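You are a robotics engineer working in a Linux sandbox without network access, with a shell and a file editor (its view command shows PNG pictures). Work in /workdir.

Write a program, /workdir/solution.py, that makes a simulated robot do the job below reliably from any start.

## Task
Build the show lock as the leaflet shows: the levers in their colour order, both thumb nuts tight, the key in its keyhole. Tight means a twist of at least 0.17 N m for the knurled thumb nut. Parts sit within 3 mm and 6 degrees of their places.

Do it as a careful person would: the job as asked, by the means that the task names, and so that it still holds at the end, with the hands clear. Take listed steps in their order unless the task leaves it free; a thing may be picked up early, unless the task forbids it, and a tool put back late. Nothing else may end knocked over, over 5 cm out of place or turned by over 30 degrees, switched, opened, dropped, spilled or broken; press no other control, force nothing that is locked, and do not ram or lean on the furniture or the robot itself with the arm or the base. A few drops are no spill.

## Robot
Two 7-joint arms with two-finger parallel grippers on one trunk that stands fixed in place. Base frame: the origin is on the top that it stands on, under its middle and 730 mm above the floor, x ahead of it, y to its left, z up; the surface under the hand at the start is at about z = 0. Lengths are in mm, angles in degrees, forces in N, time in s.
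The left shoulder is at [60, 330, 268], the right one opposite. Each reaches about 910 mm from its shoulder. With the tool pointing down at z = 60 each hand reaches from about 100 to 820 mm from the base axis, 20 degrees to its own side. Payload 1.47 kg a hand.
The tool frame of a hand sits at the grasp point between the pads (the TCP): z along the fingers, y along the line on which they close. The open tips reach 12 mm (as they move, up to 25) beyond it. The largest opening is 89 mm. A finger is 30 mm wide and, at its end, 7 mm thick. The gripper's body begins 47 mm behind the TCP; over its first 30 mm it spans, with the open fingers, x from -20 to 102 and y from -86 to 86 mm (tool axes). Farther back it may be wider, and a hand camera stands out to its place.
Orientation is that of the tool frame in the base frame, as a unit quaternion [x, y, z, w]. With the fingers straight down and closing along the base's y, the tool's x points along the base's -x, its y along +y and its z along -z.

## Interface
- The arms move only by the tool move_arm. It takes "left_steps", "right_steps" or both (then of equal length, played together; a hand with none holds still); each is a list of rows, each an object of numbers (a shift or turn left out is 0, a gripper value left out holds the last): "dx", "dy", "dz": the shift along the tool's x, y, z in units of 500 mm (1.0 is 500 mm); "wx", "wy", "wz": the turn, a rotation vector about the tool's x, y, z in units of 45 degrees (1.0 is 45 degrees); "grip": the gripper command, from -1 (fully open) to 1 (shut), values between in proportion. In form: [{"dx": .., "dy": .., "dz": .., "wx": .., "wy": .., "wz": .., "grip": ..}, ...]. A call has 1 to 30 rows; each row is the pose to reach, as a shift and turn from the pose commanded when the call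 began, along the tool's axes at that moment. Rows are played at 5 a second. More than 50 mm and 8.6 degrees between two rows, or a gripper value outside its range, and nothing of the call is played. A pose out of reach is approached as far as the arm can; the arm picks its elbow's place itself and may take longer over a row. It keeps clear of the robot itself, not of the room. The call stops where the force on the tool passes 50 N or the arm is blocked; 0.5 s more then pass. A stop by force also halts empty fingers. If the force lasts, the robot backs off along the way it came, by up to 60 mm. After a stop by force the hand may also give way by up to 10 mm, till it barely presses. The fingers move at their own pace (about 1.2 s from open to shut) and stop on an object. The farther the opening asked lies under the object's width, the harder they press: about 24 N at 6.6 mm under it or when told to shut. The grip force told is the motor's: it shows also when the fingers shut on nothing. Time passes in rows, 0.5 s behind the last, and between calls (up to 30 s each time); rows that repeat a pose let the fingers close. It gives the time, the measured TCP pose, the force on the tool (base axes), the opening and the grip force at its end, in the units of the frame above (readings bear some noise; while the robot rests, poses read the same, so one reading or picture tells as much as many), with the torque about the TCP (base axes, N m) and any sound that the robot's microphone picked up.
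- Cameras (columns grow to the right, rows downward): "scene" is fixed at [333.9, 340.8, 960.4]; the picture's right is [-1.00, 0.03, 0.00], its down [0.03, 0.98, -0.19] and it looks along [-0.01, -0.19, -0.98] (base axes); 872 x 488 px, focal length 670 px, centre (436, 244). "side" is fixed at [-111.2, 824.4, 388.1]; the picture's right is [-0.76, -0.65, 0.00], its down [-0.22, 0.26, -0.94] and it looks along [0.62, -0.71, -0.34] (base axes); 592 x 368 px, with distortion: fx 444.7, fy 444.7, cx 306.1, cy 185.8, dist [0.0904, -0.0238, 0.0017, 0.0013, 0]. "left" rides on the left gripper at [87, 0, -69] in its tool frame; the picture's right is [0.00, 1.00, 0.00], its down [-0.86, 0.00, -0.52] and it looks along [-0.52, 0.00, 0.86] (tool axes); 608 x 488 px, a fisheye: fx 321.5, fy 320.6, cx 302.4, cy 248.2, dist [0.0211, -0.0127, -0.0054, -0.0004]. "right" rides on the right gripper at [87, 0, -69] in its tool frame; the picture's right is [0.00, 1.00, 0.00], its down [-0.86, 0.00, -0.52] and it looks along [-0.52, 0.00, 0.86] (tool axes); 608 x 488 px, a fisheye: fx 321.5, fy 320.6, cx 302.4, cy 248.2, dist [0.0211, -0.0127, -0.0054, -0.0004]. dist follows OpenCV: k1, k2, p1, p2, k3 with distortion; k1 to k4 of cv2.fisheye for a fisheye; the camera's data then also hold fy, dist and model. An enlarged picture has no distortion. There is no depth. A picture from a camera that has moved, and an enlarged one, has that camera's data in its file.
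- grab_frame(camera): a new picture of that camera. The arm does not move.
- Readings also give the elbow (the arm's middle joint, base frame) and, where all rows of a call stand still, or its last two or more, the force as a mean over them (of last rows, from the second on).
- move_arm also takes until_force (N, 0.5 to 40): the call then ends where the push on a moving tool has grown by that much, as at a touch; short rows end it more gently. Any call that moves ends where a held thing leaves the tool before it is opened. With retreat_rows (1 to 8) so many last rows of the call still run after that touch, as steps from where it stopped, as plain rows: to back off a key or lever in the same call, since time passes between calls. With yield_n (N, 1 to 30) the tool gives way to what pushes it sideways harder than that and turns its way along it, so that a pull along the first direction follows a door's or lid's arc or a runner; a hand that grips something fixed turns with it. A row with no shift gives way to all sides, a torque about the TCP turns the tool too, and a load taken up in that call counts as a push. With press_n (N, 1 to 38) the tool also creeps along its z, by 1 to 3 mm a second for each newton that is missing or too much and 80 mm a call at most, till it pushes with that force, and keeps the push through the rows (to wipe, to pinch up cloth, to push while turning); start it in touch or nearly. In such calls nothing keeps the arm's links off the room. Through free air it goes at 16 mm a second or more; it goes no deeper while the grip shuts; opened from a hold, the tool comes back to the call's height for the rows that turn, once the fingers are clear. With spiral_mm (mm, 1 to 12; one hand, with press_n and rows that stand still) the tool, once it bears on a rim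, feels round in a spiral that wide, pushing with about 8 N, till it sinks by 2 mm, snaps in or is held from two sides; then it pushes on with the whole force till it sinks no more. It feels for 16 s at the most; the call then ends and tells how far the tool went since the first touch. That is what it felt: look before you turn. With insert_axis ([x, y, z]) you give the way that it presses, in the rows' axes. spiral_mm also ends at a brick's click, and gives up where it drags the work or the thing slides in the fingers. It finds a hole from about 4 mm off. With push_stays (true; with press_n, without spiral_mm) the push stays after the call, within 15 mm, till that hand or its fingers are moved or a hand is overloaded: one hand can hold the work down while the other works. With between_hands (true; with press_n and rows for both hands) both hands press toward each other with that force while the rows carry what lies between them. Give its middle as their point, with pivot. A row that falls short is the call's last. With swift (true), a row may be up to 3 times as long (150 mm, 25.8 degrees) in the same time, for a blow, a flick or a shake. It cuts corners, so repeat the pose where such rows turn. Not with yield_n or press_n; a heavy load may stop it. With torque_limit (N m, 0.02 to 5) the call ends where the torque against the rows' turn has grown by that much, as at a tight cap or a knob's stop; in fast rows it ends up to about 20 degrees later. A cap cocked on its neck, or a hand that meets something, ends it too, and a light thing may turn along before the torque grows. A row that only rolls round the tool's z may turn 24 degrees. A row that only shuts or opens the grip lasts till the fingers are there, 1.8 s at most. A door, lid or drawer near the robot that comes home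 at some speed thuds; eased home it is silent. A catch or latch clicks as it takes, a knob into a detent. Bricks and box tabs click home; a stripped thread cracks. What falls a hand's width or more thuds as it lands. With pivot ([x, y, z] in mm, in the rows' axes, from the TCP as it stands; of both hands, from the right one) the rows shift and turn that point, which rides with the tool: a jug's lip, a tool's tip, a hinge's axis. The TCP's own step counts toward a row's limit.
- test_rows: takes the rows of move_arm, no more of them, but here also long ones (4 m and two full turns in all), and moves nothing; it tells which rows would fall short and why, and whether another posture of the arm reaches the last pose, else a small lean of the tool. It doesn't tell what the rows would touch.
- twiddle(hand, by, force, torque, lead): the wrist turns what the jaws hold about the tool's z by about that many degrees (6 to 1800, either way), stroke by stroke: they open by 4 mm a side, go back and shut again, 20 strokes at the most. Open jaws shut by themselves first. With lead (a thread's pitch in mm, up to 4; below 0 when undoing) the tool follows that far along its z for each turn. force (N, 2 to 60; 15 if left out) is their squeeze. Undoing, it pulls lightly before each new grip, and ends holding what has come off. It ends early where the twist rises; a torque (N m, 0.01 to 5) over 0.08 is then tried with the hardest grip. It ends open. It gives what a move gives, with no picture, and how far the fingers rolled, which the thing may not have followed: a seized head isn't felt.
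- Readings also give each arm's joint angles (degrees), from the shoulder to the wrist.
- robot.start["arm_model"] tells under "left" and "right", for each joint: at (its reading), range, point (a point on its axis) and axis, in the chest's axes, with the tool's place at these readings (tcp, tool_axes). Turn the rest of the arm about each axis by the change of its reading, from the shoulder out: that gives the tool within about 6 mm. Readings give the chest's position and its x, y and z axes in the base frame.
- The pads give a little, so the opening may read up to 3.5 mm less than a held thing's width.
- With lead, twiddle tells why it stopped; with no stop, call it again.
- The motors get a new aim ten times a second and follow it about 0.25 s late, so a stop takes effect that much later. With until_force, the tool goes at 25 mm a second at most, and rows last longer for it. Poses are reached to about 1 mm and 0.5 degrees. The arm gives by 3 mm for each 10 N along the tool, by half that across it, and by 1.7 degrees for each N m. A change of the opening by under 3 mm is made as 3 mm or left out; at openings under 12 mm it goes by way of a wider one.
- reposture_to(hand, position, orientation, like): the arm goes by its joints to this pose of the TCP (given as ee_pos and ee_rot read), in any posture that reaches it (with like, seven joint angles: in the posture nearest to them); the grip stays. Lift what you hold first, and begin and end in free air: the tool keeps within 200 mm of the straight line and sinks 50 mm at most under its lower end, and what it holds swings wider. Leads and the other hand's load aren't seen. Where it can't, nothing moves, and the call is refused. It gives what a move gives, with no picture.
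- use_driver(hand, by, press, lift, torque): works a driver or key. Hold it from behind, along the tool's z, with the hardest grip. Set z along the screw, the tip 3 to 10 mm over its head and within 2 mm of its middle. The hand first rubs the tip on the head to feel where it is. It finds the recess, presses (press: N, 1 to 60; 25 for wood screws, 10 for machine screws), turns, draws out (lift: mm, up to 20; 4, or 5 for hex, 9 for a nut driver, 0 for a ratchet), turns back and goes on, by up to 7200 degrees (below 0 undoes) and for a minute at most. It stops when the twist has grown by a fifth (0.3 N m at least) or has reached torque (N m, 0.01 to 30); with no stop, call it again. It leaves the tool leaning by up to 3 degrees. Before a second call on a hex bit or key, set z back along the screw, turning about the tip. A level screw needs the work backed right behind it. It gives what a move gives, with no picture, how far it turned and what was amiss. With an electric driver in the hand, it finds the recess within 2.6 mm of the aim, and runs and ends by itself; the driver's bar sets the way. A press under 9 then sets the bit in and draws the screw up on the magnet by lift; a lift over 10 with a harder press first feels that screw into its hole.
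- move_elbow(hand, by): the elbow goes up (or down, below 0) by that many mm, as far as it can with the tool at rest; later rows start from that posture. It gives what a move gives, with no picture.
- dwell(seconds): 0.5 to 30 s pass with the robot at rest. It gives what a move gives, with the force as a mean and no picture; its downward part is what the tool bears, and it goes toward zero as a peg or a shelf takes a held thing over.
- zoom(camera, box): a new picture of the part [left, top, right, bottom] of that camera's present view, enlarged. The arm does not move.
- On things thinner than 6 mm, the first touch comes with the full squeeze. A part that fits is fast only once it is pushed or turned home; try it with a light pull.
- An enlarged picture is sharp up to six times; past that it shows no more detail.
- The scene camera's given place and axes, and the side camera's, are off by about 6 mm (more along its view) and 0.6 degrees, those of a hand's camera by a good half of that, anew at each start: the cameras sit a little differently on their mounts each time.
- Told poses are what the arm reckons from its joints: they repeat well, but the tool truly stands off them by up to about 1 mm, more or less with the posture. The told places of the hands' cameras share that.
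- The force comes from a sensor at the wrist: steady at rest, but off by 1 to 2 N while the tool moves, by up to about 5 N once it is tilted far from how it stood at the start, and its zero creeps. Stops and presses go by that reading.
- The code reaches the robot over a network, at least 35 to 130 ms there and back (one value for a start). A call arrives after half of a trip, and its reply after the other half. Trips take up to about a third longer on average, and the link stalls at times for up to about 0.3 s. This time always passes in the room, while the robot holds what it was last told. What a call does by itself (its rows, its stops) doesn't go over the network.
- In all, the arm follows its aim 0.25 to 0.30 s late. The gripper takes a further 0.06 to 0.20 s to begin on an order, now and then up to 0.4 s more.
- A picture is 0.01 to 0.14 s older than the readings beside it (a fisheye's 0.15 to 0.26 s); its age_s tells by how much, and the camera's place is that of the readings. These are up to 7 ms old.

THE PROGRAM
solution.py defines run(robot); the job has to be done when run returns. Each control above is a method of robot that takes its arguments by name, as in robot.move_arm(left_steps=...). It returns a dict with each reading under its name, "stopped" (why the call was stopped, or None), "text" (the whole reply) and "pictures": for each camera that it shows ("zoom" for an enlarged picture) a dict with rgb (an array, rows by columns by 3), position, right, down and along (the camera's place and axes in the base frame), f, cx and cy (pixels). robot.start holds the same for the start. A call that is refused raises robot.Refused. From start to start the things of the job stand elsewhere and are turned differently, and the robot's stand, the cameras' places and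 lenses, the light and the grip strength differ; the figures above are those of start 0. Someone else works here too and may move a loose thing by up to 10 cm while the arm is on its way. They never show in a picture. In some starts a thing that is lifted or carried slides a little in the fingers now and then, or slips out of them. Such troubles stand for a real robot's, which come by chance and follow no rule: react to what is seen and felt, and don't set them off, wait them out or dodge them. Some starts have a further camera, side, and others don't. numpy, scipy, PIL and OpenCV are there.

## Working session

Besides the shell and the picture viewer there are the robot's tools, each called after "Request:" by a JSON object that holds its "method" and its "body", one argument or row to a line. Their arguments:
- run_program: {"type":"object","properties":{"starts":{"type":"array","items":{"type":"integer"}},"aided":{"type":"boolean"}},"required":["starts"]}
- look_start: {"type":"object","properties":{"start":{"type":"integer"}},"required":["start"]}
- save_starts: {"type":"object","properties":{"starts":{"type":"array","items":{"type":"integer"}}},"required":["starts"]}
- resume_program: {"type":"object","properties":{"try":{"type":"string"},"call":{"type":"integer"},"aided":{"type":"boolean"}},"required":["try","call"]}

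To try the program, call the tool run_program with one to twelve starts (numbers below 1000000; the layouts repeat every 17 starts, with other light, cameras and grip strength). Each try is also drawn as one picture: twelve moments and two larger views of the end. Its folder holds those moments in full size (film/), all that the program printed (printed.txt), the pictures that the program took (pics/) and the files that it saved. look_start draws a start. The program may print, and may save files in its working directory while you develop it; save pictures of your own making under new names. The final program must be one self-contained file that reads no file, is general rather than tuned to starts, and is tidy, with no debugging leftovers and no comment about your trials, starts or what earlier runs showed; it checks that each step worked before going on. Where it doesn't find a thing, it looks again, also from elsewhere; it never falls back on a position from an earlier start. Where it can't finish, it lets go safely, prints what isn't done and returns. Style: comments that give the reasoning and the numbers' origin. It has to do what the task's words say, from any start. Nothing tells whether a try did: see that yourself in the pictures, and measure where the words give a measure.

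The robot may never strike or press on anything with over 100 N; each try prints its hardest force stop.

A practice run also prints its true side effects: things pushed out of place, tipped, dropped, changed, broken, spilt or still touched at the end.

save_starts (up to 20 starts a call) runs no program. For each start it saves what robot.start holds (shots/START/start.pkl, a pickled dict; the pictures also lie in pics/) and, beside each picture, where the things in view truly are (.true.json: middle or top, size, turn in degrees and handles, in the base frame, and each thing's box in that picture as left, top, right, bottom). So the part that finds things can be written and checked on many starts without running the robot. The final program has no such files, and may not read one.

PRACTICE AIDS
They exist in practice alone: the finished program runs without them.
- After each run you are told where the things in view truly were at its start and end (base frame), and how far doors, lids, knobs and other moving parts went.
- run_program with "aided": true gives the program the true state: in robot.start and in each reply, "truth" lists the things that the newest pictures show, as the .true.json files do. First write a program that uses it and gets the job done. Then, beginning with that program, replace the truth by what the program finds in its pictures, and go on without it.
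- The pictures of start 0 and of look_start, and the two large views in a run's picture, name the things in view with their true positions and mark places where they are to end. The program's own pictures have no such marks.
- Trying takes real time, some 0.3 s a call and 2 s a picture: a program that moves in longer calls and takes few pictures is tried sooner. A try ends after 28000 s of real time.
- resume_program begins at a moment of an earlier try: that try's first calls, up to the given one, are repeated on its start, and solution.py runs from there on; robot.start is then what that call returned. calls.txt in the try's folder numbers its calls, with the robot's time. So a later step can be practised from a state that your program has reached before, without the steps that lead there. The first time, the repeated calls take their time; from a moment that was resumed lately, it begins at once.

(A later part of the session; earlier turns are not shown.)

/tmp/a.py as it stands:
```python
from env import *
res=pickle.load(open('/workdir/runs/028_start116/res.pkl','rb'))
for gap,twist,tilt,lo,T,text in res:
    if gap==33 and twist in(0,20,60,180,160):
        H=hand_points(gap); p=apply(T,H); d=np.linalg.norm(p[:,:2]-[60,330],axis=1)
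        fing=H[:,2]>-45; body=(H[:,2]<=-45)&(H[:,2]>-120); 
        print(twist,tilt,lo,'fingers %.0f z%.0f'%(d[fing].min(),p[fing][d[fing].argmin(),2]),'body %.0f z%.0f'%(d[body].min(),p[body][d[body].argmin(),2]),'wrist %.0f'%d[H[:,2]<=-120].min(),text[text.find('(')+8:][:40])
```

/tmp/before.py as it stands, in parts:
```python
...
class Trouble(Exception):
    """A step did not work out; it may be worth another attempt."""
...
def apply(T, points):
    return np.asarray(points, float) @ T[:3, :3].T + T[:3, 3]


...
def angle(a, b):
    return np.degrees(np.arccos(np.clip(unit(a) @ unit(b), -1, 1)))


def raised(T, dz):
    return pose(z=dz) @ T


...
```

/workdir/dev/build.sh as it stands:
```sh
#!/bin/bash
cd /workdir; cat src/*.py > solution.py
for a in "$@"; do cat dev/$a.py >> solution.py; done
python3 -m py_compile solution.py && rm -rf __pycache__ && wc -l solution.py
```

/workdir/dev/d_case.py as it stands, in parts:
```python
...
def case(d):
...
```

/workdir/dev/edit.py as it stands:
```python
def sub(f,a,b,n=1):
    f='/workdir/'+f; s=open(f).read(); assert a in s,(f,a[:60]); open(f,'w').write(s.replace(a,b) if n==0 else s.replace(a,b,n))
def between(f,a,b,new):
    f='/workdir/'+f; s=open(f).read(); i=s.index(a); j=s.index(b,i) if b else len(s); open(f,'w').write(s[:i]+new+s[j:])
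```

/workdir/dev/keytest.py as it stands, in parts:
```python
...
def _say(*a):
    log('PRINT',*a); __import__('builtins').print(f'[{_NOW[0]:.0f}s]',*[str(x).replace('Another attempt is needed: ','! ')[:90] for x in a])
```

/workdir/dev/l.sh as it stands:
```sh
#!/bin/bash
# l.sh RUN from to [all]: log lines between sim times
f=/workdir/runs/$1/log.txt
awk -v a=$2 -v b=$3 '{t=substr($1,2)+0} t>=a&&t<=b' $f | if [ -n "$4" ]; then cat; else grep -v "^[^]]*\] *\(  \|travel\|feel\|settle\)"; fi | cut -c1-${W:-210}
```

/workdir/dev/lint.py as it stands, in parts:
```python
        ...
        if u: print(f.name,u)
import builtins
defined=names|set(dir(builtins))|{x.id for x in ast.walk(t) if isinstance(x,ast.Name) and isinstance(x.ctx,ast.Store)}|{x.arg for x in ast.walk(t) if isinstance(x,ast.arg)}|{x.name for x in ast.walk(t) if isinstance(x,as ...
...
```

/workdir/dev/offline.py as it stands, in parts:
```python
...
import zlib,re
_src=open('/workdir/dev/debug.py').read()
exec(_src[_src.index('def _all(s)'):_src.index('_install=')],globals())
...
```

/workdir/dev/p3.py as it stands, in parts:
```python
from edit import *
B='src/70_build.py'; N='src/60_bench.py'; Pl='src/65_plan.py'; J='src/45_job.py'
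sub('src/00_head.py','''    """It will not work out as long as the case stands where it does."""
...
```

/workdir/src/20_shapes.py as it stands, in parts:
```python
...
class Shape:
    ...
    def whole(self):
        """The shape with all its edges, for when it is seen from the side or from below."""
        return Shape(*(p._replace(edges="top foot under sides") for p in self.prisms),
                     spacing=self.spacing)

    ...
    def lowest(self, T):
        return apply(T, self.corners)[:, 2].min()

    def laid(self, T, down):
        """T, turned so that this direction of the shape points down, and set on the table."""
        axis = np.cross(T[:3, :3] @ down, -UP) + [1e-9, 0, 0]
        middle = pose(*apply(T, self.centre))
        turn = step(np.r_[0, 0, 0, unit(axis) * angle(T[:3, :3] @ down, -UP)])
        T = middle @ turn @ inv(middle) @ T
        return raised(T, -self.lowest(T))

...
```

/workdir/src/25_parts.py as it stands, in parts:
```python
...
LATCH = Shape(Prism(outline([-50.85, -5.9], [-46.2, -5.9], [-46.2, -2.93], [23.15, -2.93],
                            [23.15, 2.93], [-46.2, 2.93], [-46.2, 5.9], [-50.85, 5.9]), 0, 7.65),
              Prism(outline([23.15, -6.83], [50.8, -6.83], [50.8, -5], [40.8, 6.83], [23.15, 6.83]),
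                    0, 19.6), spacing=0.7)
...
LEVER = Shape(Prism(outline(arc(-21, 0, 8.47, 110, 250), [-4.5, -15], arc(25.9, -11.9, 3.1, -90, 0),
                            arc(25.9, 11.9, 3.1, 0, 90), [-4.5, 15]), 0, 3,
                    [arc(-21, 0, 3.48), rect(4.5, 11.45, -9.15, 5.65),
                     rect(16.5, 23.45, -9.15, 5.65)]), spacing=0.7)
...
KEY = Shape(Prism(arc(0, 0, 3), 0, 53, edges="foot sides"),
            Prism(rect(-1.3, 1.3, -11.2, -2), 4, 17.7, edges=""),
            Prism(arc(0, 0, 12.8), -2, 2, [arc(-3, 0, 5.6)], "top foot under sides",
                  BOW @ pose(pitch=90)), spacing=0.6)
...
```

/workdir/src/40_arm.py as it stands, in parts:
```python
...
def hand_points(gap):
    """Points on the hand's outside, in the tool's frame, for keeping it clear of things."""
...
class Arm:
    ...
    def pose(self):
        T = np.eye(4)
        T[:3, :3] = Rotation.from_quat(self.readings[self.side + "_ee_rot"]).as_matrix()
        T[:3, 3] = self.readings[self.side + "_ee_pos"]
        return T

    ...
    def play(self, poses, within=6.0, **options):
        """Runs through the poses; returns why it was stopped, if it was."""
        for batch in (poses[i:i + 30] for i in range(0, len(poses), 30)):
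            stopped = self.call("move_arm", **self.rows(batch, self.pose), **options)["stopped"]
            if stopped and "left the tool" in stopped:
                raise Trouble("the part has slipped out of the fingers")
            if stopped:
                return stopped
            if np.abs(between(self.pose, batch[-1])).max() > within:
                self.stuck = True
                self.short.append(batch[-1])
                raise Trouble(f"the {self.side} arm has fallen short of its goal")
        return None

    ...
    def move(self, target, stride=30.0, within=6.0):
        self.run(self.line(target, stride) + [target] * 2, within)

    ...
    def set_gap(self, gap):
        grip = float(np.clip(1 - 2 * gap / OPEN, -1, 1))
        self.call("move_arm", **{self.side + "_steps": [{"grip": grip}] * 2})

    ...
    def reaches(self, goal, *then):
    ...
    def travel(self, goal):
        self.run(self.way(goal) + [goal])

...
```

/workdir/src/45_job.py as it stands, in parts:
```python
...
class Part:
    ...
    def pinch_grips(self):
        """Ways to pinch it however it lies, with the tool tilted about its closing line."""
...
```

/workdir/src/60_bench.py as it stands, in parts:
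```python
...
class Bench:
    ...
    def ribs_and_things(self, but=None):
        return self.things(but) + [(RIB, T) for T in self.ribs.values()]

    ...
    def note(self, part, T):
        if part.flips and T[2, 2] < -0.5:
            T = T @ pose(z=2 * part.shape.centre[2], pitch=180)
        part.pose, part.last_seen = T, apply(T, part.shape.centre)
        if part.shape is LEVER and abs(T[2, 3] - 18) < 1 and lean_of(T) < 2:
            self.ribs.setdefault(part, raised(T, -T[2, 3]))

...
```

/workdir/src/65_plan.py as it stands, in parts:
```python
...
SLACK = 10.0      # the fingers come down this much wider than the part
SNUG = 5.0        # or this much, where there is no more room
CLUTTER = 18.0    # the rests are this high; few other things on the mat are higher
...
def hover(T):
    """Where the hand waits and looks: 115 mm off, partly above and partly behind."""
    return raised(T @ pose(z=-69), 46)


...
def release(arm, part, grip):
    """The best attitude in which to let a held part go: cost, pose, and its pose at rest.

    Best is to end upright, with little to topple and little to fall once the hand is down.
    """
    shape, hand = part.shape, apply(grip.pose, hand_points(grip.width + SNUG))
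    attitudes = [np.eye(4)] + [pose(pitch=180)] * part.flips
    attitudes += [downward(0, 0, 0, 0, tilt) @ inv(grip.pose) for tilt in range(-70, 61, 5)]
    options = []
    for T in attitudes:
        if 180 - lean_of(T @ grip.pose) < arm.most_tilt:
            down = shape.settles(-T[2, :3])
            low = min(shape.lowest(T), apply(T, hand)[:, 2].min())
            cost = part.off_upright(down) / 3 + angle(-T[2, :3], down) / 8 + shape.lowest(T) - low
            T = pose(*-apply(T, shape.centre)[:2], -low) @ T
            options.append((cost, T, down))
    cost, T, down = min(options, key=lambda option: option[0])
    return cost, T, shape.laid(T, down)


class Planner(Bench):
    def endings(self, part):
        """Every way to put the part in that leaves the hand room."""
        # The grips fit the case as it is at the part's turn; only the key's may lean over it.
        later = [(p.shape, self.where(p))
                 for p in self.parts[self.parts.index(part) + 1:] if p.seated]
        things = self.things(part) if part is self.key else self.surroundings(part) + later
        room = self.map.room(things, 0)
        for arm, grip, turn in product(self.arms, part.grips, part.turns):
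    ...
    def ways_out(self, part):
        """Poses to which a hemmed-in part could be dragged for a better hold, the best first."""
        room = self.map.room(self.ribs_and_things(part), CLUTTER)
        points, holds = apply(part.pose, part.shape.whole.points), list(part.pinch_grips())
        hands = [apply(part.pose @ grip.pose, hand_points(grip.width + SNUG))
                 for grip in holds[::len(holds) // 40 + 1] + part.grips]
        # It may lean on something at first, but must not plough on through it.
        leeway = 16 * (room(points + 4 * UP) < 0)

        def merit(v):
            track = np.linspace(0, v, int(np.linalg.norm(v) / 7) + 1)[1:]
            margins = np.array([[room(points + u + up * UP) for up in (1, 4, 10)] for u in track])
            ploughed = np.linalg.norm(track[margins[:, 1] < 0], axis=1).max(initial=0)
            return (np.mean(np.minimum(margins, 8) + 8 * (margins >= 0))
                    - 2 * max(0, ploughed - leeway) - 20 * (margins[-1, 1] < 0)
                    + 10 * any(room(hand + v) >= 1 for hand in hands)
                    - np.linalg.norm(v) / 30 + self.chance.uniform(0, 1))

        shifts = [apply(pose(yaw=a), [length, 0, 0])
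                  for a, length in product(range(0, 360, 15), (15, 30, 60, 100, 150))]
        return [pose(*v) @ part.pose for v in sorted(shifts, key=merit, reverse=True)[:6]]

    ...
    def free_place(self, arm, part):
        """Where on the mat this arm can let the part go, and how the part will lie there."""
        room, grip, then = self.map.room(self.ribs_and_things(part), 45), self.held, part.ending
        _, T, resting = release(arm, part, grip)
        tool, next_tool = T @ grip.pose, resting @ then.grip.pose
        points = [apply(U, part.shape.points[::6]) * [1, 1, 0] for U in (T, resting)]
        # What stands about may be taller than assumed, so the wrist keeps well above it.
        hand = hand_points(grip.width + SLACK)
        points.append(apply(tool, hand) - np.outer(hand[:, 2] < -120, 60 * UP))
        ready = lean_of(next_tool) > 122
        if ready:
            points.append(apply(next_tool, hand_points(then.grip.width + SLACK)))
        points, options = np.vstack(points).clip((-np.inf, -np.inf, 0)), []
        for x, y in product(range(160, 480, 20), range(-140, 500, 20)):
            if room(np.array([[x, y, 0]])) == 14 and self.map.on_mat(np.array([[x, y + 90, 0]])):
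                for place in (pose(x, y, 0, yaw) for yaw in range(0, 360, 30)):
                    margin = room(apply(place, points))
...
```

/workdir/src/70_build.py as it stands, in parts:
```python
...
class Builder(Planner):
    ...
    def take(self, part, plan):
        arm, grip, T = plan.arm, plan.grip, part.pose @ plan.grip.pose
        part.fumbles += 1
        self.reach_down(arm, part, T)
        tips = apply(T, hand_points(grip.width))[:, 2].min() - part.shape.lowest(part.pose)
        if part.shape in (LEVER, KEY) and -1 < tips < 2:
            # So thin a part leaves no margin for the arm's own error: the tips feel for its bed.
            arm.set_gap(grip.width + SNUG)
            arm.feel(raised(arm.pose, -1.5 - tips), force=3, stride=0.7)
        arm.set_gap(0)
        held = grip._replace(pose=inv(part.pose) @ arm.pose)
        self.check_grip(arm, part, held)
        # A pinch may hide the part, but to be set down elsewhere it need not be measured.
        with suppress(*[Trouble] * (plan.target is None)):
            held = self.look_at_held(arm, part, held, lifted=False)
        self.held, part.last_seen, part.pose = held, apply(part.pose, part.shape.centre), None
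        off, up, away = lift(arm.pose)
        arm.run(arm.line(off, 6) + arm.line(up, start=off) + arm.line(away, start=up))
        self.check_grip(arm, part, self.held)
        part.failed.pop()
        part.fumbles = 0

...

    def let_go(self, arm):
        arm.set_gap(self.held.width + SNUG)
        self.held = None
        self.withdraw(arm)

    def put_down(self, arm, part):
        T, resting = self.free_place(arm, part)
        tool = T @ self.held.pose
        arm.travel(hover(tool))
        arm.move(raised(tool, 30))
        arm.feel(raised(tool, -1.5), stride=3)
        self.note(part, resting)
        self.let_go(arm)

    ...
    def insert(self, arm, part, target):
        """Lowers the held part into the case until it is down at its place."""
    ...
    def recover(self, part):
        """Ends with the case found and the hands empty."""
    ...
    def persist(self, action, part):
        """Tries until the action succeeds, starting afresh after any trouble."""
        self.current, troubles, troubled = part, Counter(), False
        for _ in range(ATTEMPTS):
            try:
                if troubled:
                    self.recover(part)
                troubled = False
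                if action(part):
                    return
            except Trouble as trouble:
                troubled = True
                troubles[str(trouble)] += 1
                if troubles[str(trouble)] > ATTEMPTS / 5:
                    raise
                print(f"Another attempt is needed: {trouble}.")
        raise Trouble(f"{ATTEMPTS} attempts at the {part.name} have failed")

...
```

```bash
cd /workdir; python3 - <<'E'
import sys; sys.path.insert(0,'/workdir/dev')
from edit import sub
sub('src/65_plan.py','''    return cost, T, shape.laid(T, down)

''','''    return cost, T, shape.laid(T, down)


def parting(T, resting):
    """How much wider than a part the fingers open, when they let it go in that attitude.

    If it has yet to topple, its thickest end must be able to fall through between them.
    """
    return SNUG if angle(T[2, :3], resting[2, :3]) < 10 else 25.0

''')
sub('src/65_plan.py','''        hand = hand_points(grip.width + SLACK)
        points.append''','''        hand = hand_points(grip.width + max(SLACK, parting(T, resting)))
        points.append''')
sub('src/65_plan.py','''        room = self.map.room(self.ribs_and_things(part), CLUTTER)
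        points, holds = apply(part.pose, part.shape.whole.points), list(part.pinch_grips())
        hands =''','''        points, holds = apply(part.pose, part.shape.whole.points), list(part.pinch_grips())
        # Unlike the hand, it can pass under the levers where they overhang their ribs.
        things = self.ribs_and_things(part)
        low = [(shape, T) for shape, T in things if shape.lowest(T) < points[:, 2].max()]
        room, hand_room = (self.map.room(some, CLUTTER) for some in (low, things))
        hands =''')
sub('src/65_plan.py','any(room(hand + v) >= 1','any(hand_room(hand + v) >= 1')
sub('src/70_build.py','''        if part.shape in (LEVER, KEY) and -1 < tips < 2:
            # So thin a part leaves no margin for the arm's own error: the tips feel for its bed.''','''        if part.shape in (LEVER, KEY, LATCH) and -1 < tips < 2:
            # So thin an edge leaves no margin for the arm's own error: the tips feel for its bed.''')
sub('src/70_build.py','''    def let_go(self, arm):
        arm.set_gap(self.held.width + SNUG)''','''    def let_go(self, arm, slack=SNUG):
        arm.set_gap(self.held.width + slack)''')
sub('src/70_build.py','''        self.note(part, resting)
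        self.let_go(arm)''','''        self.note(part, resting)
        self.let_go(arm, parting(T, resting))''')
E
cat > dev/trough.py <<'E'


# ---- practice of recoveries (debug only): latch dropped on the mat, levers dropped between ribs
ATTEMPTS=12
class _Got(Exception): pass
_stage={}
def _dropping(s,arm,part,target):
    if _stage.get(part) is None:
        _stage[part]=1
        T=arm.pose@inv(s.held.pose)
        if part.shape is LEVER:
            rib=s.ribs.get(part)
            others=[apply(inv(rib),U[:3,3])[1] for p,U in s.ribs.items() if p is not part and p.pose is not None and p.pose[2,3]>15]
            side=[np.sign(y) for y in others if abs(y)<70]
            side=s.chance.choice(side) if side else 1
            goal=rib@pose(s.chance.uniform(-6,6),side*s.chance.uniform(17,25),18+s.chance.uniform(7,16),s.chance.uniform(-6,6))@s.held.pose
            arm.move(raised(goal,40)); arm.move(goal)
        else:
            U,rest=s.free_place(arm,part); part.failed.pop()
            goal=raised(U@s.held.pose,s.chance.uniform(25,60))
            arm.travel(hover(goal)); arm.move(goal)
            tilt=pose(roll=s.chance.choice([-1,1])*s.chance.uniform(20,35))
            if arm.reaches(goal@tilt): arm.move(raised(goal@tilt,10))
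        arm.rest(); _say('DROP',part.name); log(_p(arm.pose@inv(s.held.pose)))
        arm.set_gap(s.held.width+(4 if part.shape is LEVER else 25)); arm.rest(); arm.move(raised(arm.pose,50)); arm.set_gap(0)
        raise Trouble('the part has slipped out of the fingers')
    s.put_down(arm,part); raise _Got
Builder.insert=_dropping
def _assemble(s):
    s.chance=np.random.default_rng(int(1000*s.case.pose[0,3]))
    for part in [s.parts[0]]*2+s.levers[:3]:
        _stage[part]=None; t=_NOW[0]; part.failed.clear()
        try: s.persist(s.install,part)
        except _Got: _say('GOT',part.name,round(_NOW[0]-t),'s')
        except Trouble as e:
            _say('LOST',part.name,e)
            with suppress(Trouble): s.recover(part)
Builder.assemble=_assemble
def _say(*a):
    log('PRINT',*a)
    if 'slipped out' not in str(a[0]): __import__('builtins').print(f'[{_NOW[0]:.0f}s]',*[str(x).replace('Another attempt is needed: ','! ') for x in a])
E
dev/build.sh debug trough
```

```text
2501 solution.py
```

Request:
{"method": "run_program", "body": {
  "starts": [136,147,148,149,151,155],
  "aided": true
}}

```text
start 136: the program ran to its end; ended at 1362 s after 817 calls; force stops 0; side effects: none; picture: runs/032_start136/film.png
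truly, at the start (base frame, mm): show lock case middle [297.0, 143.0, 31.0], turned 17.0 degrees; lock bolt middle [237.0, 355.0, 10.0], turned 2.0 degrees; red lock lever middle [473.0, 252.0, 20.0], turned 1.0 degrees; blue lock lever middle [475.0, 148.0, 20.0], turned 1.0 degrees; gold lock lever middle [477.0, 44.0, 20.0], turned 1.0 degrees; green lock lever middle [474.0, 200.0, 20.0], turned 1.0 degrees; purple lock lever middle [476.0, 96.0, 20.0], turned 1.0 degrees; pivot collar middle [249.0, -11.0, 21.0], turned -89.0 degrees; latch bar middle [203.0, 405.0, 10.0], turned -4.0 degrees; handle follower middle [272.0, 264.0, 16.0], turned 77.0 degrees; keyway sleeve middle [98.0, 82.0, 12.0], turned -179.0 degrees; clear lock cover middle [335.0, -48.0, 30.0], turned 93.0 degrees; show lock key middle [423.0, 353.0, 45.0], turned -74.0 degrees; knurled thumb nut middle [293.0, 410.0, 7.0], turned 116.0 degrees; knurled thumb nut middle [195.0, 269.0, 7.0], turned -70.0 degrees; show lock leaflet middle [640.0, 151.0, 133.0], turned -88.0 degrees
truly, at the end (base frame, mm): show lock case middle [297.0, 143.0, 31.0], turned 17.0 degrees; lock bolt middle [237.0, 355.0, 10.0], turned 2.0 degrees; red lock lever middle [460.0, -61.0, 2.0], turned 29.0 degrees; blue lock lever middle [221.0, -80.0, 2.0], turned 60.0 degrees; gold lock lever middle [460.0, -141.0, 2.0], turned 30.0 degrees; green lock lever middle [469.0, 200.0, 20.0], turned 3.0 degrees; purple lock lever middle [472.0, 99.0, 20.0], turned 2.0 degrees; pivot collar middle [249.0, -11.0, 21.0], turned -89.0 degrees; latch bar middle [160.0, 60.0, 10.0], turned -120.0 degrees; handle follower middle [272.0, 264.0, 16.0], turned 77.0 degrees; keyway sleeve middle [95.0, 86.0, 12.0], turned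 -178.0 degrees; clear lock cover middle [335.0, -48.0, 30.0], turned 93.0 degrees; show lock key middle [423.0, 353.0, 45.0], turned -74.0 degrees; knurled thumb nut middle [293.0, 410.0, 7.0], turned 116.0 degrees; knurled thumb nut middle [195.0, 269.0, 7.0], turned -70.0 degrees; uncut steel key middle [474.0, -492.0, 19.0], turned -90.0 degrees
[265s] DROP latch bar
[473s] GOT latch bar 312 s
[500s] DROP latch bar
[699s] GOT latch bar 226 s
[740s] DROP red lever
[1022s] GOT red lever 323 s
[1050s] DROP blue lever
[1211s] GOT blue lever 189 s
[1236s] DROP gold lever
[1352s] GOT gold lever 142 s
[1352s] The lock is built.
[1362s] real 1147 s, cpu 105

start 147: the program ran to its end; ended at 1441 s after 888 calls; force stops 0; side effects: none; picture: runs/032_start147/film.png
truly, at the start (base frame, mm): show lock case middle [355.0, 130.0, 31.0], turned 90.0 degrees; lock bolt middle [203.0, -6.0, 10.0], turned 99.0 degrees; red lock lever middle [478.0, 215.0, 20.0], turned 0.0 degrees; blue lock lever middle [478.0, 111.0, 20.0], turned 0.0 degrees; gold lock lever middle [478.0, 7.0, 20.0], turned 0.0 degrees; green lock lever middle [478.0, 163.0, 20.0], turned 0.0 degrees; purple lock lever middle [478.0, 59.0, 20.0], turned 0.0 degrees; pivot collar middle [139.0, 90.0, 21.0], turned -122.0 degrees; latch bar middle [293.0, 307.0, 10.0], turned 69.0 degrees; handle follower middle [265.0, -165.0, 16.0], turned 115.0 degrees; keyway sleeve middle [274.0, -42.0, 12.0], turned -8.0 degrees; clear lock cover middle [413.0, -75.0, 30.0], turned 50.0 degrees; show lock key middle [437.0, 320.0, 45.0], turned -119.0 degrees; knurled thumb nut middle [194.0, 110.0, 7.0], turned -60.0 degrees; knurled thumb nut middle [362.0, 257.0, 7.0], turned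 -20.0 degrees; key block middle [435.0, 321.0, 15.0], turned -119.0 degrees
truly, at the end (base frame, mm): show lock case middle [355.0, 130.0, 31.0], turned 90.0 degrees; lock bolt middle [203.0, -6.0, 10.0], turned 99.0 degrees; red lock lever middle [300.0, -100.0, 2.0], turned 120.0 degrees; blue lock lever middle [320.0, -19.0, 2.0], turned 60.0 degrees; gold lock lever middle [240.0, 161.0, 2.0], turned 90.0 degrees; green lock lever middle [475.0, 146.0, 15.0], turned 1.0 degrees; purple lock lever middle [477.0, 61.0, 20.0], turned 5.0 degrees; pivot collar middle [139.0, 90.0, 21.0], turned -122.0 degrees; latch bar middle [360.0, 301.0, 10.0], turned 150.0 degrees; handle follower middle [265.0, -165.0, 16.0], turned 115.0 degrees; keyway sleeve middle [274.0, -42.0, 12.0], turned -8.0 degrees; clear lock cover middle [413.0, -75.0, 30.0], turned 50.0 degrees; show lock key middle [437.0, 320.0, 45.0], turned -119.0 degrees; knurled thumb nut middle [194.0, 110.0, 7.0], turned -60.0 degrees; knurled thumb nut middle [362.0, 257.0, 7.0], turned -20.0 degrees; brass pattern key middle [474.0, -478.0, 19.0], turned -90.0 degrees
[212s] ! the fingers do not hold the latch bar as they should.
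[272s] DROP latch bar
[388s] GOT latch bar 213 s
[417s] DROP latch bar
[485s] GOT latch bar 97 s
[512s] DROP red lever
[958s] GOT red lever 473 s
[991s] DROP blue lever
[1120s] GOT blue lever 162 s
[1147s] DROP gold lever
[1285s] ! the right arm has fallen short of its goal.
[1426s] GOT gold lever 306 s
[1426s] The lock is built.
[1441s] real 1219 s, cpu 154

start 148: the program ran to its end; ended at 1142 s after 696 calls; force stops 0; side effects: none; picture: runs/032_start148/film.png
truly, at the start (base frame, mm): show lock case middle [277.0, 167.0, 31.0], turned 175.0 degrees; lock bolt middle [192.0, 314.0, 10.0], turned 3.0 degrees; red lock lever middle [478.0, 265.0, 20.0], turned 0.0 degrees; blue lock lever middle [478.0, 161.0, 20.0], turned 0.0 degrees; gold lock lever middle [478.0, 57.0, 20.0], turned 0.0 degrees; green lock lever middle [478.0, 213.0, 20.0], turned 0.0 degrees; purple lock lever middle [478.0, 109.0, 20.0], turned 0.0 degrees; pivot collar middle [286.0, 28.0, 21.0], turned -96.0 degrees; latch bar middle [185.0, 376.0, 10.0], turned -2.0 degrees; handle follower middle [71.0, 127.0, 16.0], turned 96.0 degrees; keyway sleeve middle [249.0, -23.0, 12.0], turned 60.0 degrees; clear lock cover middle [348.0, -73.0, 30.0], turned -177.0 degrees; show lock key middle [343.0, 333.0, 45.0], turned -76.0 degrees; knurled thumb nut middle [333.0, 274.0, 7.0], turned 15.0 degrees; knurled thumb nut middle [338.0, 426.0, 7.0], turned 176.0 degrees; show lock leaflet middle [638.0, 107.0, 133.0], turned -90.0 degrees
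truly, at the end (base frame, mm): show lock case middle [277.0, 167.0, 31.0], turned 175.0 degrees; lock bolt middle [192.0, 314.0, 10.0], turned 3.0 degrees; red lock lever middle [440.0, 379.0, 2.0], turned 180.0 degrees; blue lock lever middle [460.0, -141.0, 2.0], turned 150.0 degrees; gold lock lever middle [160.0, 40.0, 2.0], turned 120.0 degrees; green lock lever middle [478.0, 213.0, 20.0], turned 0.0 degrees; purple lock lever middle [478.0, 108.0, 20.0], turned 1.0 degrees; pivot collar middle [286.0, 28.0, 21.0], turned -96.0 degrees; latch bar middle [440.0, 320.0, 10.0], turned 180.0 degrees; handle follower middle [71.0, 127.0, 16.0], turned 96.0 degrees; keyway sleeve middle [249.0, -23.0, 12.0], turned 60.0 degrees; clear lock cover middle [348.0, -73.0, 30.0], turned -177.0 degrees; show lock key middle [333.0, 355.0, 45.0], turned -53.0 degrees; knurled thumb nut middle [333.0, 274.0, 7.0], turned 15.0 degrees; knurled thumb nut middle [338.0, 426.0, 7.0], turned 176.0 degrees; uncut steel key middle [474.0, -492.0, 19.0], turned -90.0 degrees
[294s] DROP latch bar
[428s] GOT latch bar 268 s
[467s] DROP latch bar
[602s] GOT latch bar 174 s
[639s] DROP red lever
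[761s] GOT red lever 159 s
[791s] DROP blue lever
[892s] GOT blue lever 131 s
[920s] DROP gold lever
[1126s] GOT gold lever 235 s
[1126s] The lock is built.
[1142s] real 952 s, cpu 91

start 149: the program ran to its end; ended at 1069 s after 642 calls; force stops 0; side effects: none; picture: runs/032_start149/film.png
truly, at the start (base frame, mm): show lock case middle [242.0, 117.0, 31.0], turned -179.0 degrees; lock bolt middle [296.0, 230.0, 10.0], turned -171.0 degrees; red lock lever middle [487.0, 219.0, 20.0], turned 0.0 degrees; blue lock lever middle [487.0, 115.0, 20.0], turned 0.0 degrees; gold lock lever middle [487.0, 11.0, 20.0], turned 0.0 degrees; green lock lever middle [487.0, 167.0, 20.0], turned 0.0 degrees; purple lock lever middle [487.0, 63.0, 20.0], turned 0.0 degrees; pivot collar middle [235.0, -60.0, 21.0], turned -120.0 degrees; latch bar middle [327.0, 316.0, 10.0], turned 164.0 degrees; handle follower middle [118.0, 70.0, 16.0], turned 101.0 degrees; keyway sleeve middle [172.0, -55.0, 12.0], turned -73.0 degrees; clear lock cover middle [376.0, -79.0, 30.0], turned 87.0 degrees; show lock key middle [488.0, 298.0, 45.0], turned -113.0 degrees; knurled thumb nut middle [416.0, 364.0, 7.0], turned 52.0 degrees; knurled thumb nut middle [412.0, 163.0, 7.0], turned 20.0 degrees; show lock leaflet middle [646.0, 75.0, 133.0], turned -90.0 degrees
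truly, at the end (base frame, mm): show lock case middle [242.0, 117.0, 31.0], turned -179.0 degrees; lock bolt middle [296.0, 230.0, 10.0], turned -171.0 degrees; red lock lever middle [400.0, 80.0, 2.0], turned 120.0 degrees; blue lock lever middle [280.0, -120.0, 2.0], turned 120.0 degrees; gold lock lever middle [280.0, -21.0, 2.0], turned 120.0 degrees; green lock lever middle [485.0, 168.0, 20.0], turned 6.0 degrees; purple lock lever middle [487.0, 63.0, 20.0], turned 2.0 degrees; pivot collar middle [235.0, -60.0, 21.0], turned -120.0 degrees; latch bar middle [381.0, 320.0, 10.0], turned -180.0 degrees; handle follower middle [118.0, 70.0, 16.0], turned 101.0 degrees; keyway sleeve middle [172.0, -55.0, 12.0], turned -73.0 degrees; clear lock cover middle [376.0, -79.0, 30.0], turned 87.0 degrees; show lock key middle [488.0, 298.0, 45.0], turned -113.0 degrees; knurled thumb nut middle [416.0, 364.0, 7.0], turned 52.0 degrees; knurled thumb nut middle [412.0, 163.0, 7.0], turned 20.0 degrees; brass pattern key middle [474.0, -478.0, 19.0], turned -90.0 degrees
[220s] DROP latch bar
[372s] GOT latch bar 181 s
[408s] DROP latch bar
[591s] GOT latch bar 220 s
[620s] DROP red lever
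[730s] GOT red lever 139 s
[760s] DROP blue lever
[862s] GOT blue lever 132 s
[888s] DROP gold lever
[1053s] GOT gold lever 191 s
[1053s] The lock is built.
[1069s] real 874 s, cpu 79

start 151: the program ran to its end; ended at 1895 s after 1004 calls; force stops 0; side effects: none; picture: runs/032_start151/film.png
truly, at the start (base frame, mm): show lock case middle [264.0, 111.0, 31.0], turned -90.0 degrees; lock bolt middle [355.0, 50.0, 10.0], turned 88.0 degrees; red lock lever middle [428.0, 215.0, 20.0], turned 0.0 degrees; blue lock lever middle [428.0, 111.0, 20.0], turned 0.0 degrees; gold lock lever middle [428.0, 7.0, 20.0], turned 0.0 degrees; green lock lever middle [428.0, 163.0, 20.0], turned 0.0 degrees; purple lock lever middle [428.0, 59.0, 20.0], turned 0.0 degrees; pivot collar middle [90.0, 72.0, 21.0], turned -97.0 degrees; latch bar middle [355.0, 318.0, 10.0], turned -112.0 degrees; handle follower middle [401.0, -110.0, 16.0], turned -88.0 degrees; keyway sleeve middle [433.0, -50.0, 12.0], turned -67.0 degrees; clear lock cover middle [302.0, -116.0, 28.0], turned -83.0 degrees; show lock key middle [427.0, 302.0, 45.0], turned -90.0 degrees; knurled thumb nut middle [239.0, 389.0, 7.0], turned 91.0 degrees; knurled thumb nut middle [155.0, 156.0, 7.0], turned 87.0 degrees; key block middle [424.0, 302.0, 15.0], turned -90.0 degrees
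truly, at the end (base frame, mm): show lock case middle [264.0, 111.0, 31.0], turned -90.0 degrees; lock bolt middle [355.0, 50.0, 10.0], turned 88.0 degrees; red lock lever middle [181.0, -60.0, 2.0], turned -120.0 degrees; blue lock lever middle [461.0, -141.0, 2.0], turned 150.0 degrees; gold lock lever middle [161.0, 0.0, 2.0], turned -150.0 degrees; green lock lever middle [426.0, 179.0, 15.0], turned 0.0 degrees; purple lock lever middle [427.0, 60.0, 20.0], turned 2.0 degrees; pivot collar middle [90.0, 72.0, 21.0], turned -97.0 degrees; latch bar middle [321.0, 220.0, 10.0], turned 150.0 degrees; handle follower middle [401.0, -110.0, 16.0], turned -88.0 degrees; keyway sleeve middle [433.0, -50.0, 12.0], turned -67.0 degrees; clear lock cover middle [302.0, -116.0, 28.0], turned -83.0 degrees; show lock key middle [427.0, 302.0, 45.0], turned -90.0 degrees; knurled thumb nut middle [239.0, 389.0, 7.0], turned 91.0 degrees; knurled thumb nut middle [155.0, 156.0, 7.0], turned 87.0 degrees; carriage leaflet middle [593.0, -439.0, 133.0], turned -90.0 degrees
[239s] DROP latch bar
[347s] ! there is no free place for the latch bar.
[357s] ! there is no free place for the latch bar.
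[365s] LOST latch bar there is no free place for the latch bar
[945s] ! the left arm has fallen short of its goal.
[1132s] DROP latch bar
[1274s] GOT latch bar 900 s
[1297s] DROP red lever
[1430s] GOT red lever 156 s
[1461s] DROP blue lever
[1593s] GOT blue lever 163 s
[1624s] DROP gold lever
[1720s] ! the fingers do not hold the gold lever as they should.
[1881s] GOT gold lever 289 s
[1881s] The lock is built.
[1894s] real 1988 s, cpu 589

start 155: the program ran to its end; ended at 1365 s after 846 calls; force stops 0; side effects: none; picture: runs/032_start155/film.png
truly, at the start (base frame, mm): show lock case middle [327.0, 168.0, 31.0], turned -92.0 degrees; lock bolt middle [281.0, 313.0, 10.0], turned -19.0 degrees; red lock lever middle [472.0, 271.0, 20.0], turned 0.0 degrees; blue lock lever middle [473.0, 167.0, 20.0], turned 0.0 degrees; gold lock lever middle [473.0, 64.0, 20.0], turned -2.0 degrees; green lock lever middle [472.0, 219.0, 20.0], turned 0.0 degrees; purple lock lever middle [473.0, 115.0, 20.0], turned 0.0 degrees; pivot collar middle [269.0, 35.0, 21.0], turned -58.0 degrees; latch bar middle [172.0, 409.0, 10.0], turned 41.0 degrees; handle follower middle [146.0, 153.0, 16.0], turned 40.0 degrees; keyway sleeve middle [223.0, 138.0, 12.0], turned -17.0 degrees; clear lock cover middle [432.0, -19.0, 25.0], turned -71.0 degrees; show lock key middle [485.0, 350.0, 45.0], turned -88.0 degrees; knurled thumb nut middle [460.0, 432.0, 7.0], turned 80.0 degrees; knurled thumb nut middle [356.0, 401.0, 7.0], turned 48.0 degrees; cover rest middle [369.0, -18.0, 9.0], turned -90.0 degrees
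truly, at the end (base frame, mm): show lock case middle [327.0, 168.0, 31.0], turned -92.0 degrees; lock bolt middle [281.0, 313.0, 10.0], turned -19.0 degrees; red lock lever middle [260.0, -19.0, 2.0], turned -120.0 degrees; blue lock lever middle [251.0, 149.0, 19.0], turned -61.0 degrees; gold lock lever middle [440.0, -140.0, 2.0], turned -90.0 degrees; green lock lever middle [471.0, 220.0, 20.0], turned -2.0 degrees; purple lock lever middle [473.0, 119.0, 20.0], turned -1.0 degrees; pivot collar middle [271.0, 36.0, 7.0], turned -78.0 degrees; latch bar middle [160.0, 21.0, 10.0], turned 120.0 degrees; handle follower middle [146.0, 153.0, 16.0], turned 40.0 degrees; keyway sleeve middle [240.0, 167.0, 7.0], turned 10.0 degrees; clear lock cover middle [432.0, -19.0, 25.0], turned -71.0 degrees; show lock key middle [485.0, 350.0, 45.0], turned -88.0 degrees; knurled thumb nut middle [460.0, 432.0, 7.0], turned 80.0 degrees; knurled thumb nut middle [356.0, 401.0, 7.0], turned 48.0 degrees; uncut steel key middle [474.0, -492.0, 19.0], turned -90.0 degrees
[277s] DROP latch bar
[337s] ! the fingers met something above the latch bar.
[506s] GOT latch bar 344 s
[544s] DROP latch bar
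[614s] GOT latch bar 109 s
[642s] DROP red lever
[772s] GOT red lever 158 s
[799s] DROP blue lever
[1218s] LOST blue lever the part has slipped out of the fingers
[1244s] DROP gold lever
[1356s] GOT gold lever 135 s
[1356s] The lock is built.
[1365s] real 1132 s, cpu 89
```

```bash
cd /workdir
dev/l.sh 032_start151 225 400; echo ------; dev/l.sh 032_start155 790 1220 | head -90
```

```text
[226s c133] look_at_held latch bar change [-0.01  0.35 -0.42  0.12  0.03 -0.22] gap 14.1
[230s c135] free_place (340.0,280.0,0.0 y-120.0 l0.0)(340.0,280.0,0.0 y-120.0 l0.0)
[239s c140] PRINT DROP latch bar
[239s c140] (352.1,273.8,39.7 y-120.0 l28.6)
[245s c144] install TROUBLE the part has slipped out of the fingers
[245s c144] PRINT Another attempt is needed: the part has slipped out of the fingers.
[251s c147] recover done
[256s c152] fallen? latch bar [443. 294.  12.] True 0.47 (435.8,246.1,34.1 y0.9 l106.9)
[256s c153] fallen? latch bar [550. 251.  12.] True 0.52 (567.5,294.1,18.2 y173.4 l88.1)
[265s c158] fallen? latch bar [431. 306.  12.] True 0.43 (394.1,302.6,39.3 y-89.7 l91.1)
[265s c158] fallen? latch bar [431. 306.  12.] False 0.46 (394.2,303.7,43.6 y-89.7 l91.1)
[265s c159] fallen? latch bar [348. 276.  23.] True 0.91 (351.3,283.5,8.7 y-117.1 l89.4)
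[302s c165] confirm latch bar True (350.8,283.5,6.6 y-117.1 l87.5)
[302s c165] find latch bar (350.8,283.5,6.6 y-117.1 l87.5)
[323s c175] plan === latch bar (350.8,283.5,6.6 y-117.1 l87.5) left cost 13.5 gap 37.9 pick [-15. 260.  26. 168.  -0.   0.  -0.] RELAY w27.9
[344s c187] look_at_held latch bar change [ 0.93 -0.39 -0.05 -0.15 -0.23 -0.19] gap 28.1
[347s c234] free_place TROUBLE there is no free place for the latch bar
[347s c234] PRINT Another attempt is needed: there is no free place for the latch bar.
[357s c282] free_place TROUBLE there is no free place for the latch bar
[357s c282] PRINT Another attempt is needed: there is no free place for the latch bar.
[365s c329] free_place TROUBLE there is no free place for the latch bar
[365s c329] PRINT LOST latch bar there is no free place for the latch bar
[373s c376] free_place TROUBLE there is no free place for the latch bar
[385s c381] fallen? latch bar [457. 290.  12.] True 0.49 (497.0,262.5,16.3 y-92.8 l163.8)
[393s c386] fallen? latch bar [437. 299.  12.] True 0.40 (407.5,277.1,36.3 y-91.9 l91.3)
[393s c386] fallen? latch bar [437. 299.  12.] False 0.38 (409.3,253.2,25.6 y-178.9 l14.9)
[393s c387] fallen? latch bar [341. 288.  23.] True 0.26 (383.6,214.4,16.4 y89.4 l147.7)
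[393s c387] fallen? latch bar [341. 288.  23.] False 0.22 (383.6,250.8,16.6 y89.7 l18.8)
------
[791s c466] look_at_held blue lever change [-0.04  0.01  0.08  0.02  0.17  0.12] gap 29.9
[799s c470] PRINT DROP blue lever
[799s c470] (470.8,187.2,27.1 y1.8 l0.4)
[804s c474] install TROUBLE the part has slipped out of the fingers
[804s c474] PRINT Another attempt is needed: the part has slipped out of the fingers.
[810s c477] recover done
[819s c487] fallen? blue lever [473. 192.  20.] True 0.83 (475.5,192.0,8.2 y12.3 l6.7)
[826s c493] confirm blue lever True (475.3,192.4,8.3 y11.8 l0.4)
[826s c494] find blue lever (475.3,192.4,8.3 y11.8 l0.4)
[826s c495] plan === blue lever (475.3,192.4,8.3 y11.8 l0.4) NONE
[826s c497] plan_drag === blue lever (475.3,192.4,8.3 y11.8 l0.4) to (490.3,192.4,8.3 y11.8 l0.4) right cost 6.4 (459.1,189.1,36.1 y-0.0 l180.0)
[865s c521] fallen? blue lever [491. 189.  20.] True 0.87 (488.0,192.3,8.2 y10.7 l0.1)
[873s c527] confirm blue lever True (488.0,191.9,8.6 y10.6 l0.0)
[873s c528] find blue lever (488.0,191.9,8.6 y10.6 l0.0)
[873s c529] plan === blue lever (488.0,191.9,8.6 y10.6 l0.0) NONE
[873s c531] plan_drag === blue lever (488.0,191.9,8.6 y10.6 l0.0) to (428.0,191.9,8.6 y10.6 l0.0) right cost 8.6 (471.7,189.0,36.4 y180.0 l180.0)
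[913s c550] fallen? blue lever [434. 196.  20.] True 0.96 (434.6,191.7,6.4 y9.6 l11.9)
[920s c556] confirm blue lever True (434.7,192.4,8.1 y9.8 l0.9)
[920s c557] find blue lever (434.7,192.4,8.1 y9.8 l0.9)
[920s c558] plan === blue lever (434.7,192.4,8.1 y9.8 l0.9) NONE
[920s c560] plan_drag === blue lever (434.7,192.4,8.1 y9.8 l0.9) to (420.2,188.5,8.1 y9.8 l0.9) right cost 1.8 (436.6,193.0,36.1 y-0.0 l180.0)
[950s c578] fallen? blue lever [425. 193.  20.] True 0.83 (421.3,189.0,5.8 y10.0 l11.5)
[960s c586] confirm blue lever True (421.4,189.0,5.9 y10.0 l11.8)
[960s c587] find blue lever (421.4,189.0,5.9 y10.0 l11.8)
[960s c588] plan === blue lever (421.4,189.0,5.9 y10.0 l11.8) NONE
[960s c590] plan_drag === blue lever (421.4,189.0,5.9 y10.0 l11.8) to (435.9,192.9,5.9 y10.0 l11.8) right cost 1.0 (422.9,189.6,37.3 y60.0 l180.0)
[994s c609] fallen? blue lever [433. 197.  20.] True 0.87 (433.6,192.7,8.1 y9.5 l8.2)
[1001s c615] confirm blue lever True (433.7,192.9,8.4 y9.8 l0.4)
[1001s c616] find blue lever (433.7,192.9,8.4 y9.8 l0.4)
[1001s c617] plan === blue lever (433.7,192.9,8.4 y9.8 l0.4) NONE
[1001s c619] plan_drag === blue lever (433.7,192.9,8.4 y9.8 l0.4) to (448.7,192.9,8.4 y9.8 l0.4) right cost 2.7 (435.5,193.6,36.3 y30.0 l180.0)
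[1036s c641] fallen? blue lever [444. 196.  20.] True 0.82 (445.4,193.1,8.0 y8.5 l7.7)
[1045s c648] confirm blue lever True (445.5,193.1,8.1 y8.4 l1.9)
[1045s c649] find blue lever (445.5,193.1,8.1 y8.4 l1.9)
[1045s c650] plan === blue lever (445.5,193.1,8.1 y8.4 l1.9) NONE
[1045s c652] plan_drag === blue lever (445.5,193.1,8.1 y8.4 l1.9) to (431.0,189.2,8.1 y8.4 l1.9) right cost 3.6 (431.1,197.6,36.2 y-30.0 l180.0)
[1076s c670] fallen? blue lever [434. 189.  20.] True 0.92 (432.7,189.5,7.6 y9.2 l1.5)
[1082s c675] confirm blue lever True (432.8,189.2,9.1 y9.0 l0.2)
[1082s c676] find blue lever (432.8,189.2,9.1 y9.0 l0.2)
[1082s c678] plan === blue lever (432.8,189.2,9.1 y9.0 l0.2) right cost 13.5 gap 40.0 pick [ 55. 634.  35. 134.   0.   0.  -0.] RELAY w30
[1114s c693] look_at_held blue lever change [-0.03  0.79  0.18 -0.04 -0.23  0.07] gap 29.9
[1118s c695] free_place (199.8,79.9,0.1 y-149.8 l0.2)(199.8,79.9,0.0 y-149.8 l0.0)
[1137s c703] plan === blue lever (199.8,79.9,0.0 y-149.8 l0.0) right cost 10.3 gap 40.0 pick [ 74. 413.  25. -43.  -0.   0.  -0.] place [ 60. 544.  55.  27.]
[1154s c715] look_at_held blue lever change [ 0.14 -0.44  0.22 -0.02  0.23 -0.03] gap 29.9
[1157s c717] free_place (200.1,79.8,0.0 y-60.0 l0.0)(200.1,79.8,0.0 y-60.0 l0.0)
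[1171s c721] play TROUBLE the part has slipped out of the fingers
[1171s c721] PRINT Another attempt is needed: the part has slipped out of the fingers.
[1178s c724] recover done
[1183s c729] fallen? blue lever [229. 106.  20.] True 0.90 (229.7,104.2,0.4 y-49.5 l3.2)
[1191s c735] confirm blue lever True (229.6,104.1,0.0 y-49.4 l0.0)
[1191s c738] find blue lever (229.6,104.1,0.0 y-49.4 l0.0)
[1191s c740] plan === blue lever (229.6,104.1,0.0 y-49.4 l0.0) right cost 7.5 gap 40.0 pick [ 69. 467.  26.  62.   0.  -0.  -0.] RELAY w30
[1212s c752] look_at_held blue lever change [-0.05  0.89  0.17 -0.02  0.14  0.38] gap 29.9
[1216s c754] free_place (199.9,-80.2,0.0 y-120.0 l0.0)(199.9,-80.2,0.0 y-120.0 l0.0)
[1218s c755] play TROUBLE the part has slipped out of the fingers
[1218s c755] PRINT LOST blue lever the part has slipped out of the fingers
[1220s c757] recover done
[1220s c759] plan === gold lever (473.5,64.4,18.3 y-2.3 l0.1) right cost 2.2 gap 40.0 pick [ 42. 590.  42. 136.   0.  -0.   0.] place [ 60. 544.  56.  27.]
```

```bash
cd /workdir; dev/build.sh; W=200 dev/l.sh 032_start151 323 348 all | cut -c1-200 | awk 'NR<=22 || NR%6==0'; echo; W=220 dev/l.sh 032_start151 900 1135 | head -50
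```

```text
2347 solution.py
[323s c174]    reposture_to {'hand': 'left', 'position': [289.43057454041843, 657.6608177155967, 330.0], 'orientation': [0.8885028853231928, 0.45887103065279833, -5.44051107272118e-17, 2.8097746945519
[323s c175] plan === latch bar (350.8,283.5,6.6 y-117.1 l87.5) left cost 13.5 gap 37.9 pick [-15. 260.  26. 168.  -0.   0.  -0.] RELAY w27.9
[331s c177] travel left [-15. 259. 142. 168.] J [-39. -59.  53. 161.  46.  72. 130.] elbow [-96. 149. 446.]
[332s c179]   fit LATCHw 0.82 (349.9,283.0,6.9 y-117.2 l87.8)
[338s c182] feel left 0.39 off [ 0.02  0.35  0.39 -0.26  0.03 -0.12] F [-0.3, 0.0, 0.4]
[339s c183] settle [ 0.26  0.43 -0.51  0.27 -0.21 -0.12]
[342s c185]    move_arm {'until_force': 3} | stopped in row 5 (left hand): TOUCH line, as far along as the tool got [309.7, 262.6, 24.7] F [0.0, 0.0, 0.6] M [0.0, 0.01, 0.0] gap 33.3
[342s c185] feel left 1.25 off [-0.46 -0.89  1.25 -0.11  0.03  0.  ] F [0.0, 0.0, 0.6]
[344s c187]   fit LATCH 0.83 (348.9,283.2,7.2 y-117.0 l88.1)
[344s c187] look_at_held latch bar change [ 0.93 -0.39 -0.05 -0.15 -0.23 -0.19] gap 28.1
[347s c189]   test: left hand would fall short: row 16, 17, 18, 19, 20, 21, 22, 23, 24, 25, 26, 27, 28, 29, 30 (row 16: joint 4 at
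[347s c190]   test: left hand would fall short: row 15, 16, 17, 18, 19, 20, 21, 22, 23, 24, 25, 26, 27, 28, 29, 30 (row 15: joint 
[347s c191]   test: left hand would fall short: row 16, 17, 18, 19, 20, 21, 22, 23, 24, 25, 26, 27, 28, 29, 30 (row 16: joint 4 at
[347s c192]   test: left hand would fall short: row 15, 16, 17, 18, 19, 20, 21, 22, 23 (row 15: joint 4 at its end (1 is at the sh
[347s c193]   test: left hand would fall short: row 15, 16, 17, 18, 19, 20, 21, 22, 23, 24, 25, 26, 27, 28, 29, 30 (row 15: joint 
[347s c194]   test: left hand would fall short: row 15, 16, 17, 18, 19, 20, 21, 22, 23, 24, 25, 26, 27, 28, 29, 30 (row 15: joint 
[347s c195]   test: left hand would fall short: row 15, 16, 17, 18, 19, 20, 21, 22, 23, 24, 25, 26, 27, 28, 29, 30 (row 15: joint 
[347s c196]   test: left hand would fall short: row 15, 16, 17, 18, 19, 20, 21, 22, 23, 24 (row 15: joint 4 at its end (1 is at th
[347s c197]   test: left hand would fall short: row 15, 16, 17, 18, 19, 20, 21, 22, 23, 24, 25, 26, 27, 28, 29, 30 (row 15: joint 
[347s c198]   test: left hand would fall short: row 15, 16, 17, 18, 19, 20, 21, 22, 23, 24, 25 (row 15: joint 4 at its end (1 is a
[347s c199]   test: left hand would fall short: row 15, 16, 17, 18, 19, 20, 21, 22, 23, 24, 25, 26, 27, 28, 29, 30 (row 15: joint 
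[347s c200]   test: left hand would fall short: row 15, 16, 17, 18, 19, 20, 21, 22, 23, 24, 25, 26, 27, 28, 29, 30 (row 15: joint 
[347s c202]   test: left hand would fall short: row 15, 16, 17, 18, 19, 20, 21, 22, 23, 24, 25, 26, 27, 28, 29, 30 (row 15: joint 
[347s c208]   test: left hand would fall short: row 15, 16, 17, 18, 19, 20, 21, 22, 23, 24, 25, 26, 27, 28, 29, 30 (row 15: joint 
[347s c214]   test: left hand would fall short: row 15, 16, 17, 18, 19, 20, 21, 22, 23, 24, 25, 26, 27, 28, 29, 30 (row 15: joint 
[347s c220]   test: left hand would fall short: row 15, 16, 17, 18, 19, 20, 21, 22, 23, 24, 25, 26, 27, 28, 29, 30 (row 15: joint 
[347s c226]   test: left hand would fall short: row 15, 16, 17, 18, 19, 20, 21, 22, 23, 24, 25, 26, 27, 28, 29, 30 (row 15: joint 
[347s c232]   test: left hand would fall short: row 15, 16, 17, 18, 19, 20, 21, 22, 23 (row 15: joint 2, 4 at its end (1 is at the

[900s c453] fallen? latch bar [385. 301.  12.] True 0.48 (395.0,298.9,-18.2 y1.4 l23.7)
[900s c454] fallen? latch bar [534. 263.  23.] True 0.92 (503.4,299.0,8.7 y-106.4 l90.3)
[910s c459] confirm latch bar True (502.8,298.6,6.5 y-106.5 l90.0)
[910s c459] find latch bar (502.8,298.6,6.5 y-106.5 l90.0)
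[929s c471] plan === latch bar (502.8,298.6,6.5 y-106.5 l90.0) left cost 23.6 gap 32.9 pick [ -8. 412.  26. 172.  -0.  -0.   0.] RELAY w27.9
[945s c479] play TROUBLE the left arm has fallen short of its goal
[945s c479] PRINT Another attempt is needed: the left arm has fallen short of its goal.
[951s c481] recover done
[969s c493] plan === latch bar (502.2,298.5,7.0 y-106.3 l90.2) left cost 40.1 gap 18.0 pick [   0.  448.   26. -107.   -0.   -0.    0.] RELAY w8
[994s c508] look_at_held latch bar change [ 0.13  1.62  0.17  0.31 -0.23  0.03] gap 8.1
[997s c510] free_place (331.5,285.0,7.0 y59.8 l90.7)(331.5,285.0,6.5 y59.8 l90.0)
[1036s c528] plan === latch bar (331.5,285.0,6.5 y59.8 l90.0) left cost 15.3 gap 37.9 pick [ -5. 314.  26. -25.  -0.   0.  -0.] RELAY w27.9
[1056s c541] look_at_held latch bar change [ 0.45 -0.41  0.01 -0.24 -0.12 -0.11] gap 28.1
[1060s c543] free_place (300.0,243.4,2.3 y0.4 l20.1)(300.0,240.0,0.0 y0.4 l0.0)
[1092s c556] plan === latch bar (300.0,240.0,0.0 y0.4 l0.0) right cost 4.6 gap 23.4 pick [ 64. 637.  28. 117.   0.   0.  -0.] place [ 57. 430.  51.  33.]
[1116s c568] look_at_held latch bar change [ 0.68 -0.33  0.04  0.18 -0.51 -0.25] gap 14.1
[1119s c570] free_place (300.0,320.0,0.0 y-120.0 l0.0)(300.0,320.0,0.0 y-120.0 l0.0)
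[1132s c575] PRINT DROP latch bar
[1132s c575] (300.0,320.3,39.4 y-119.9 l0.5)
```

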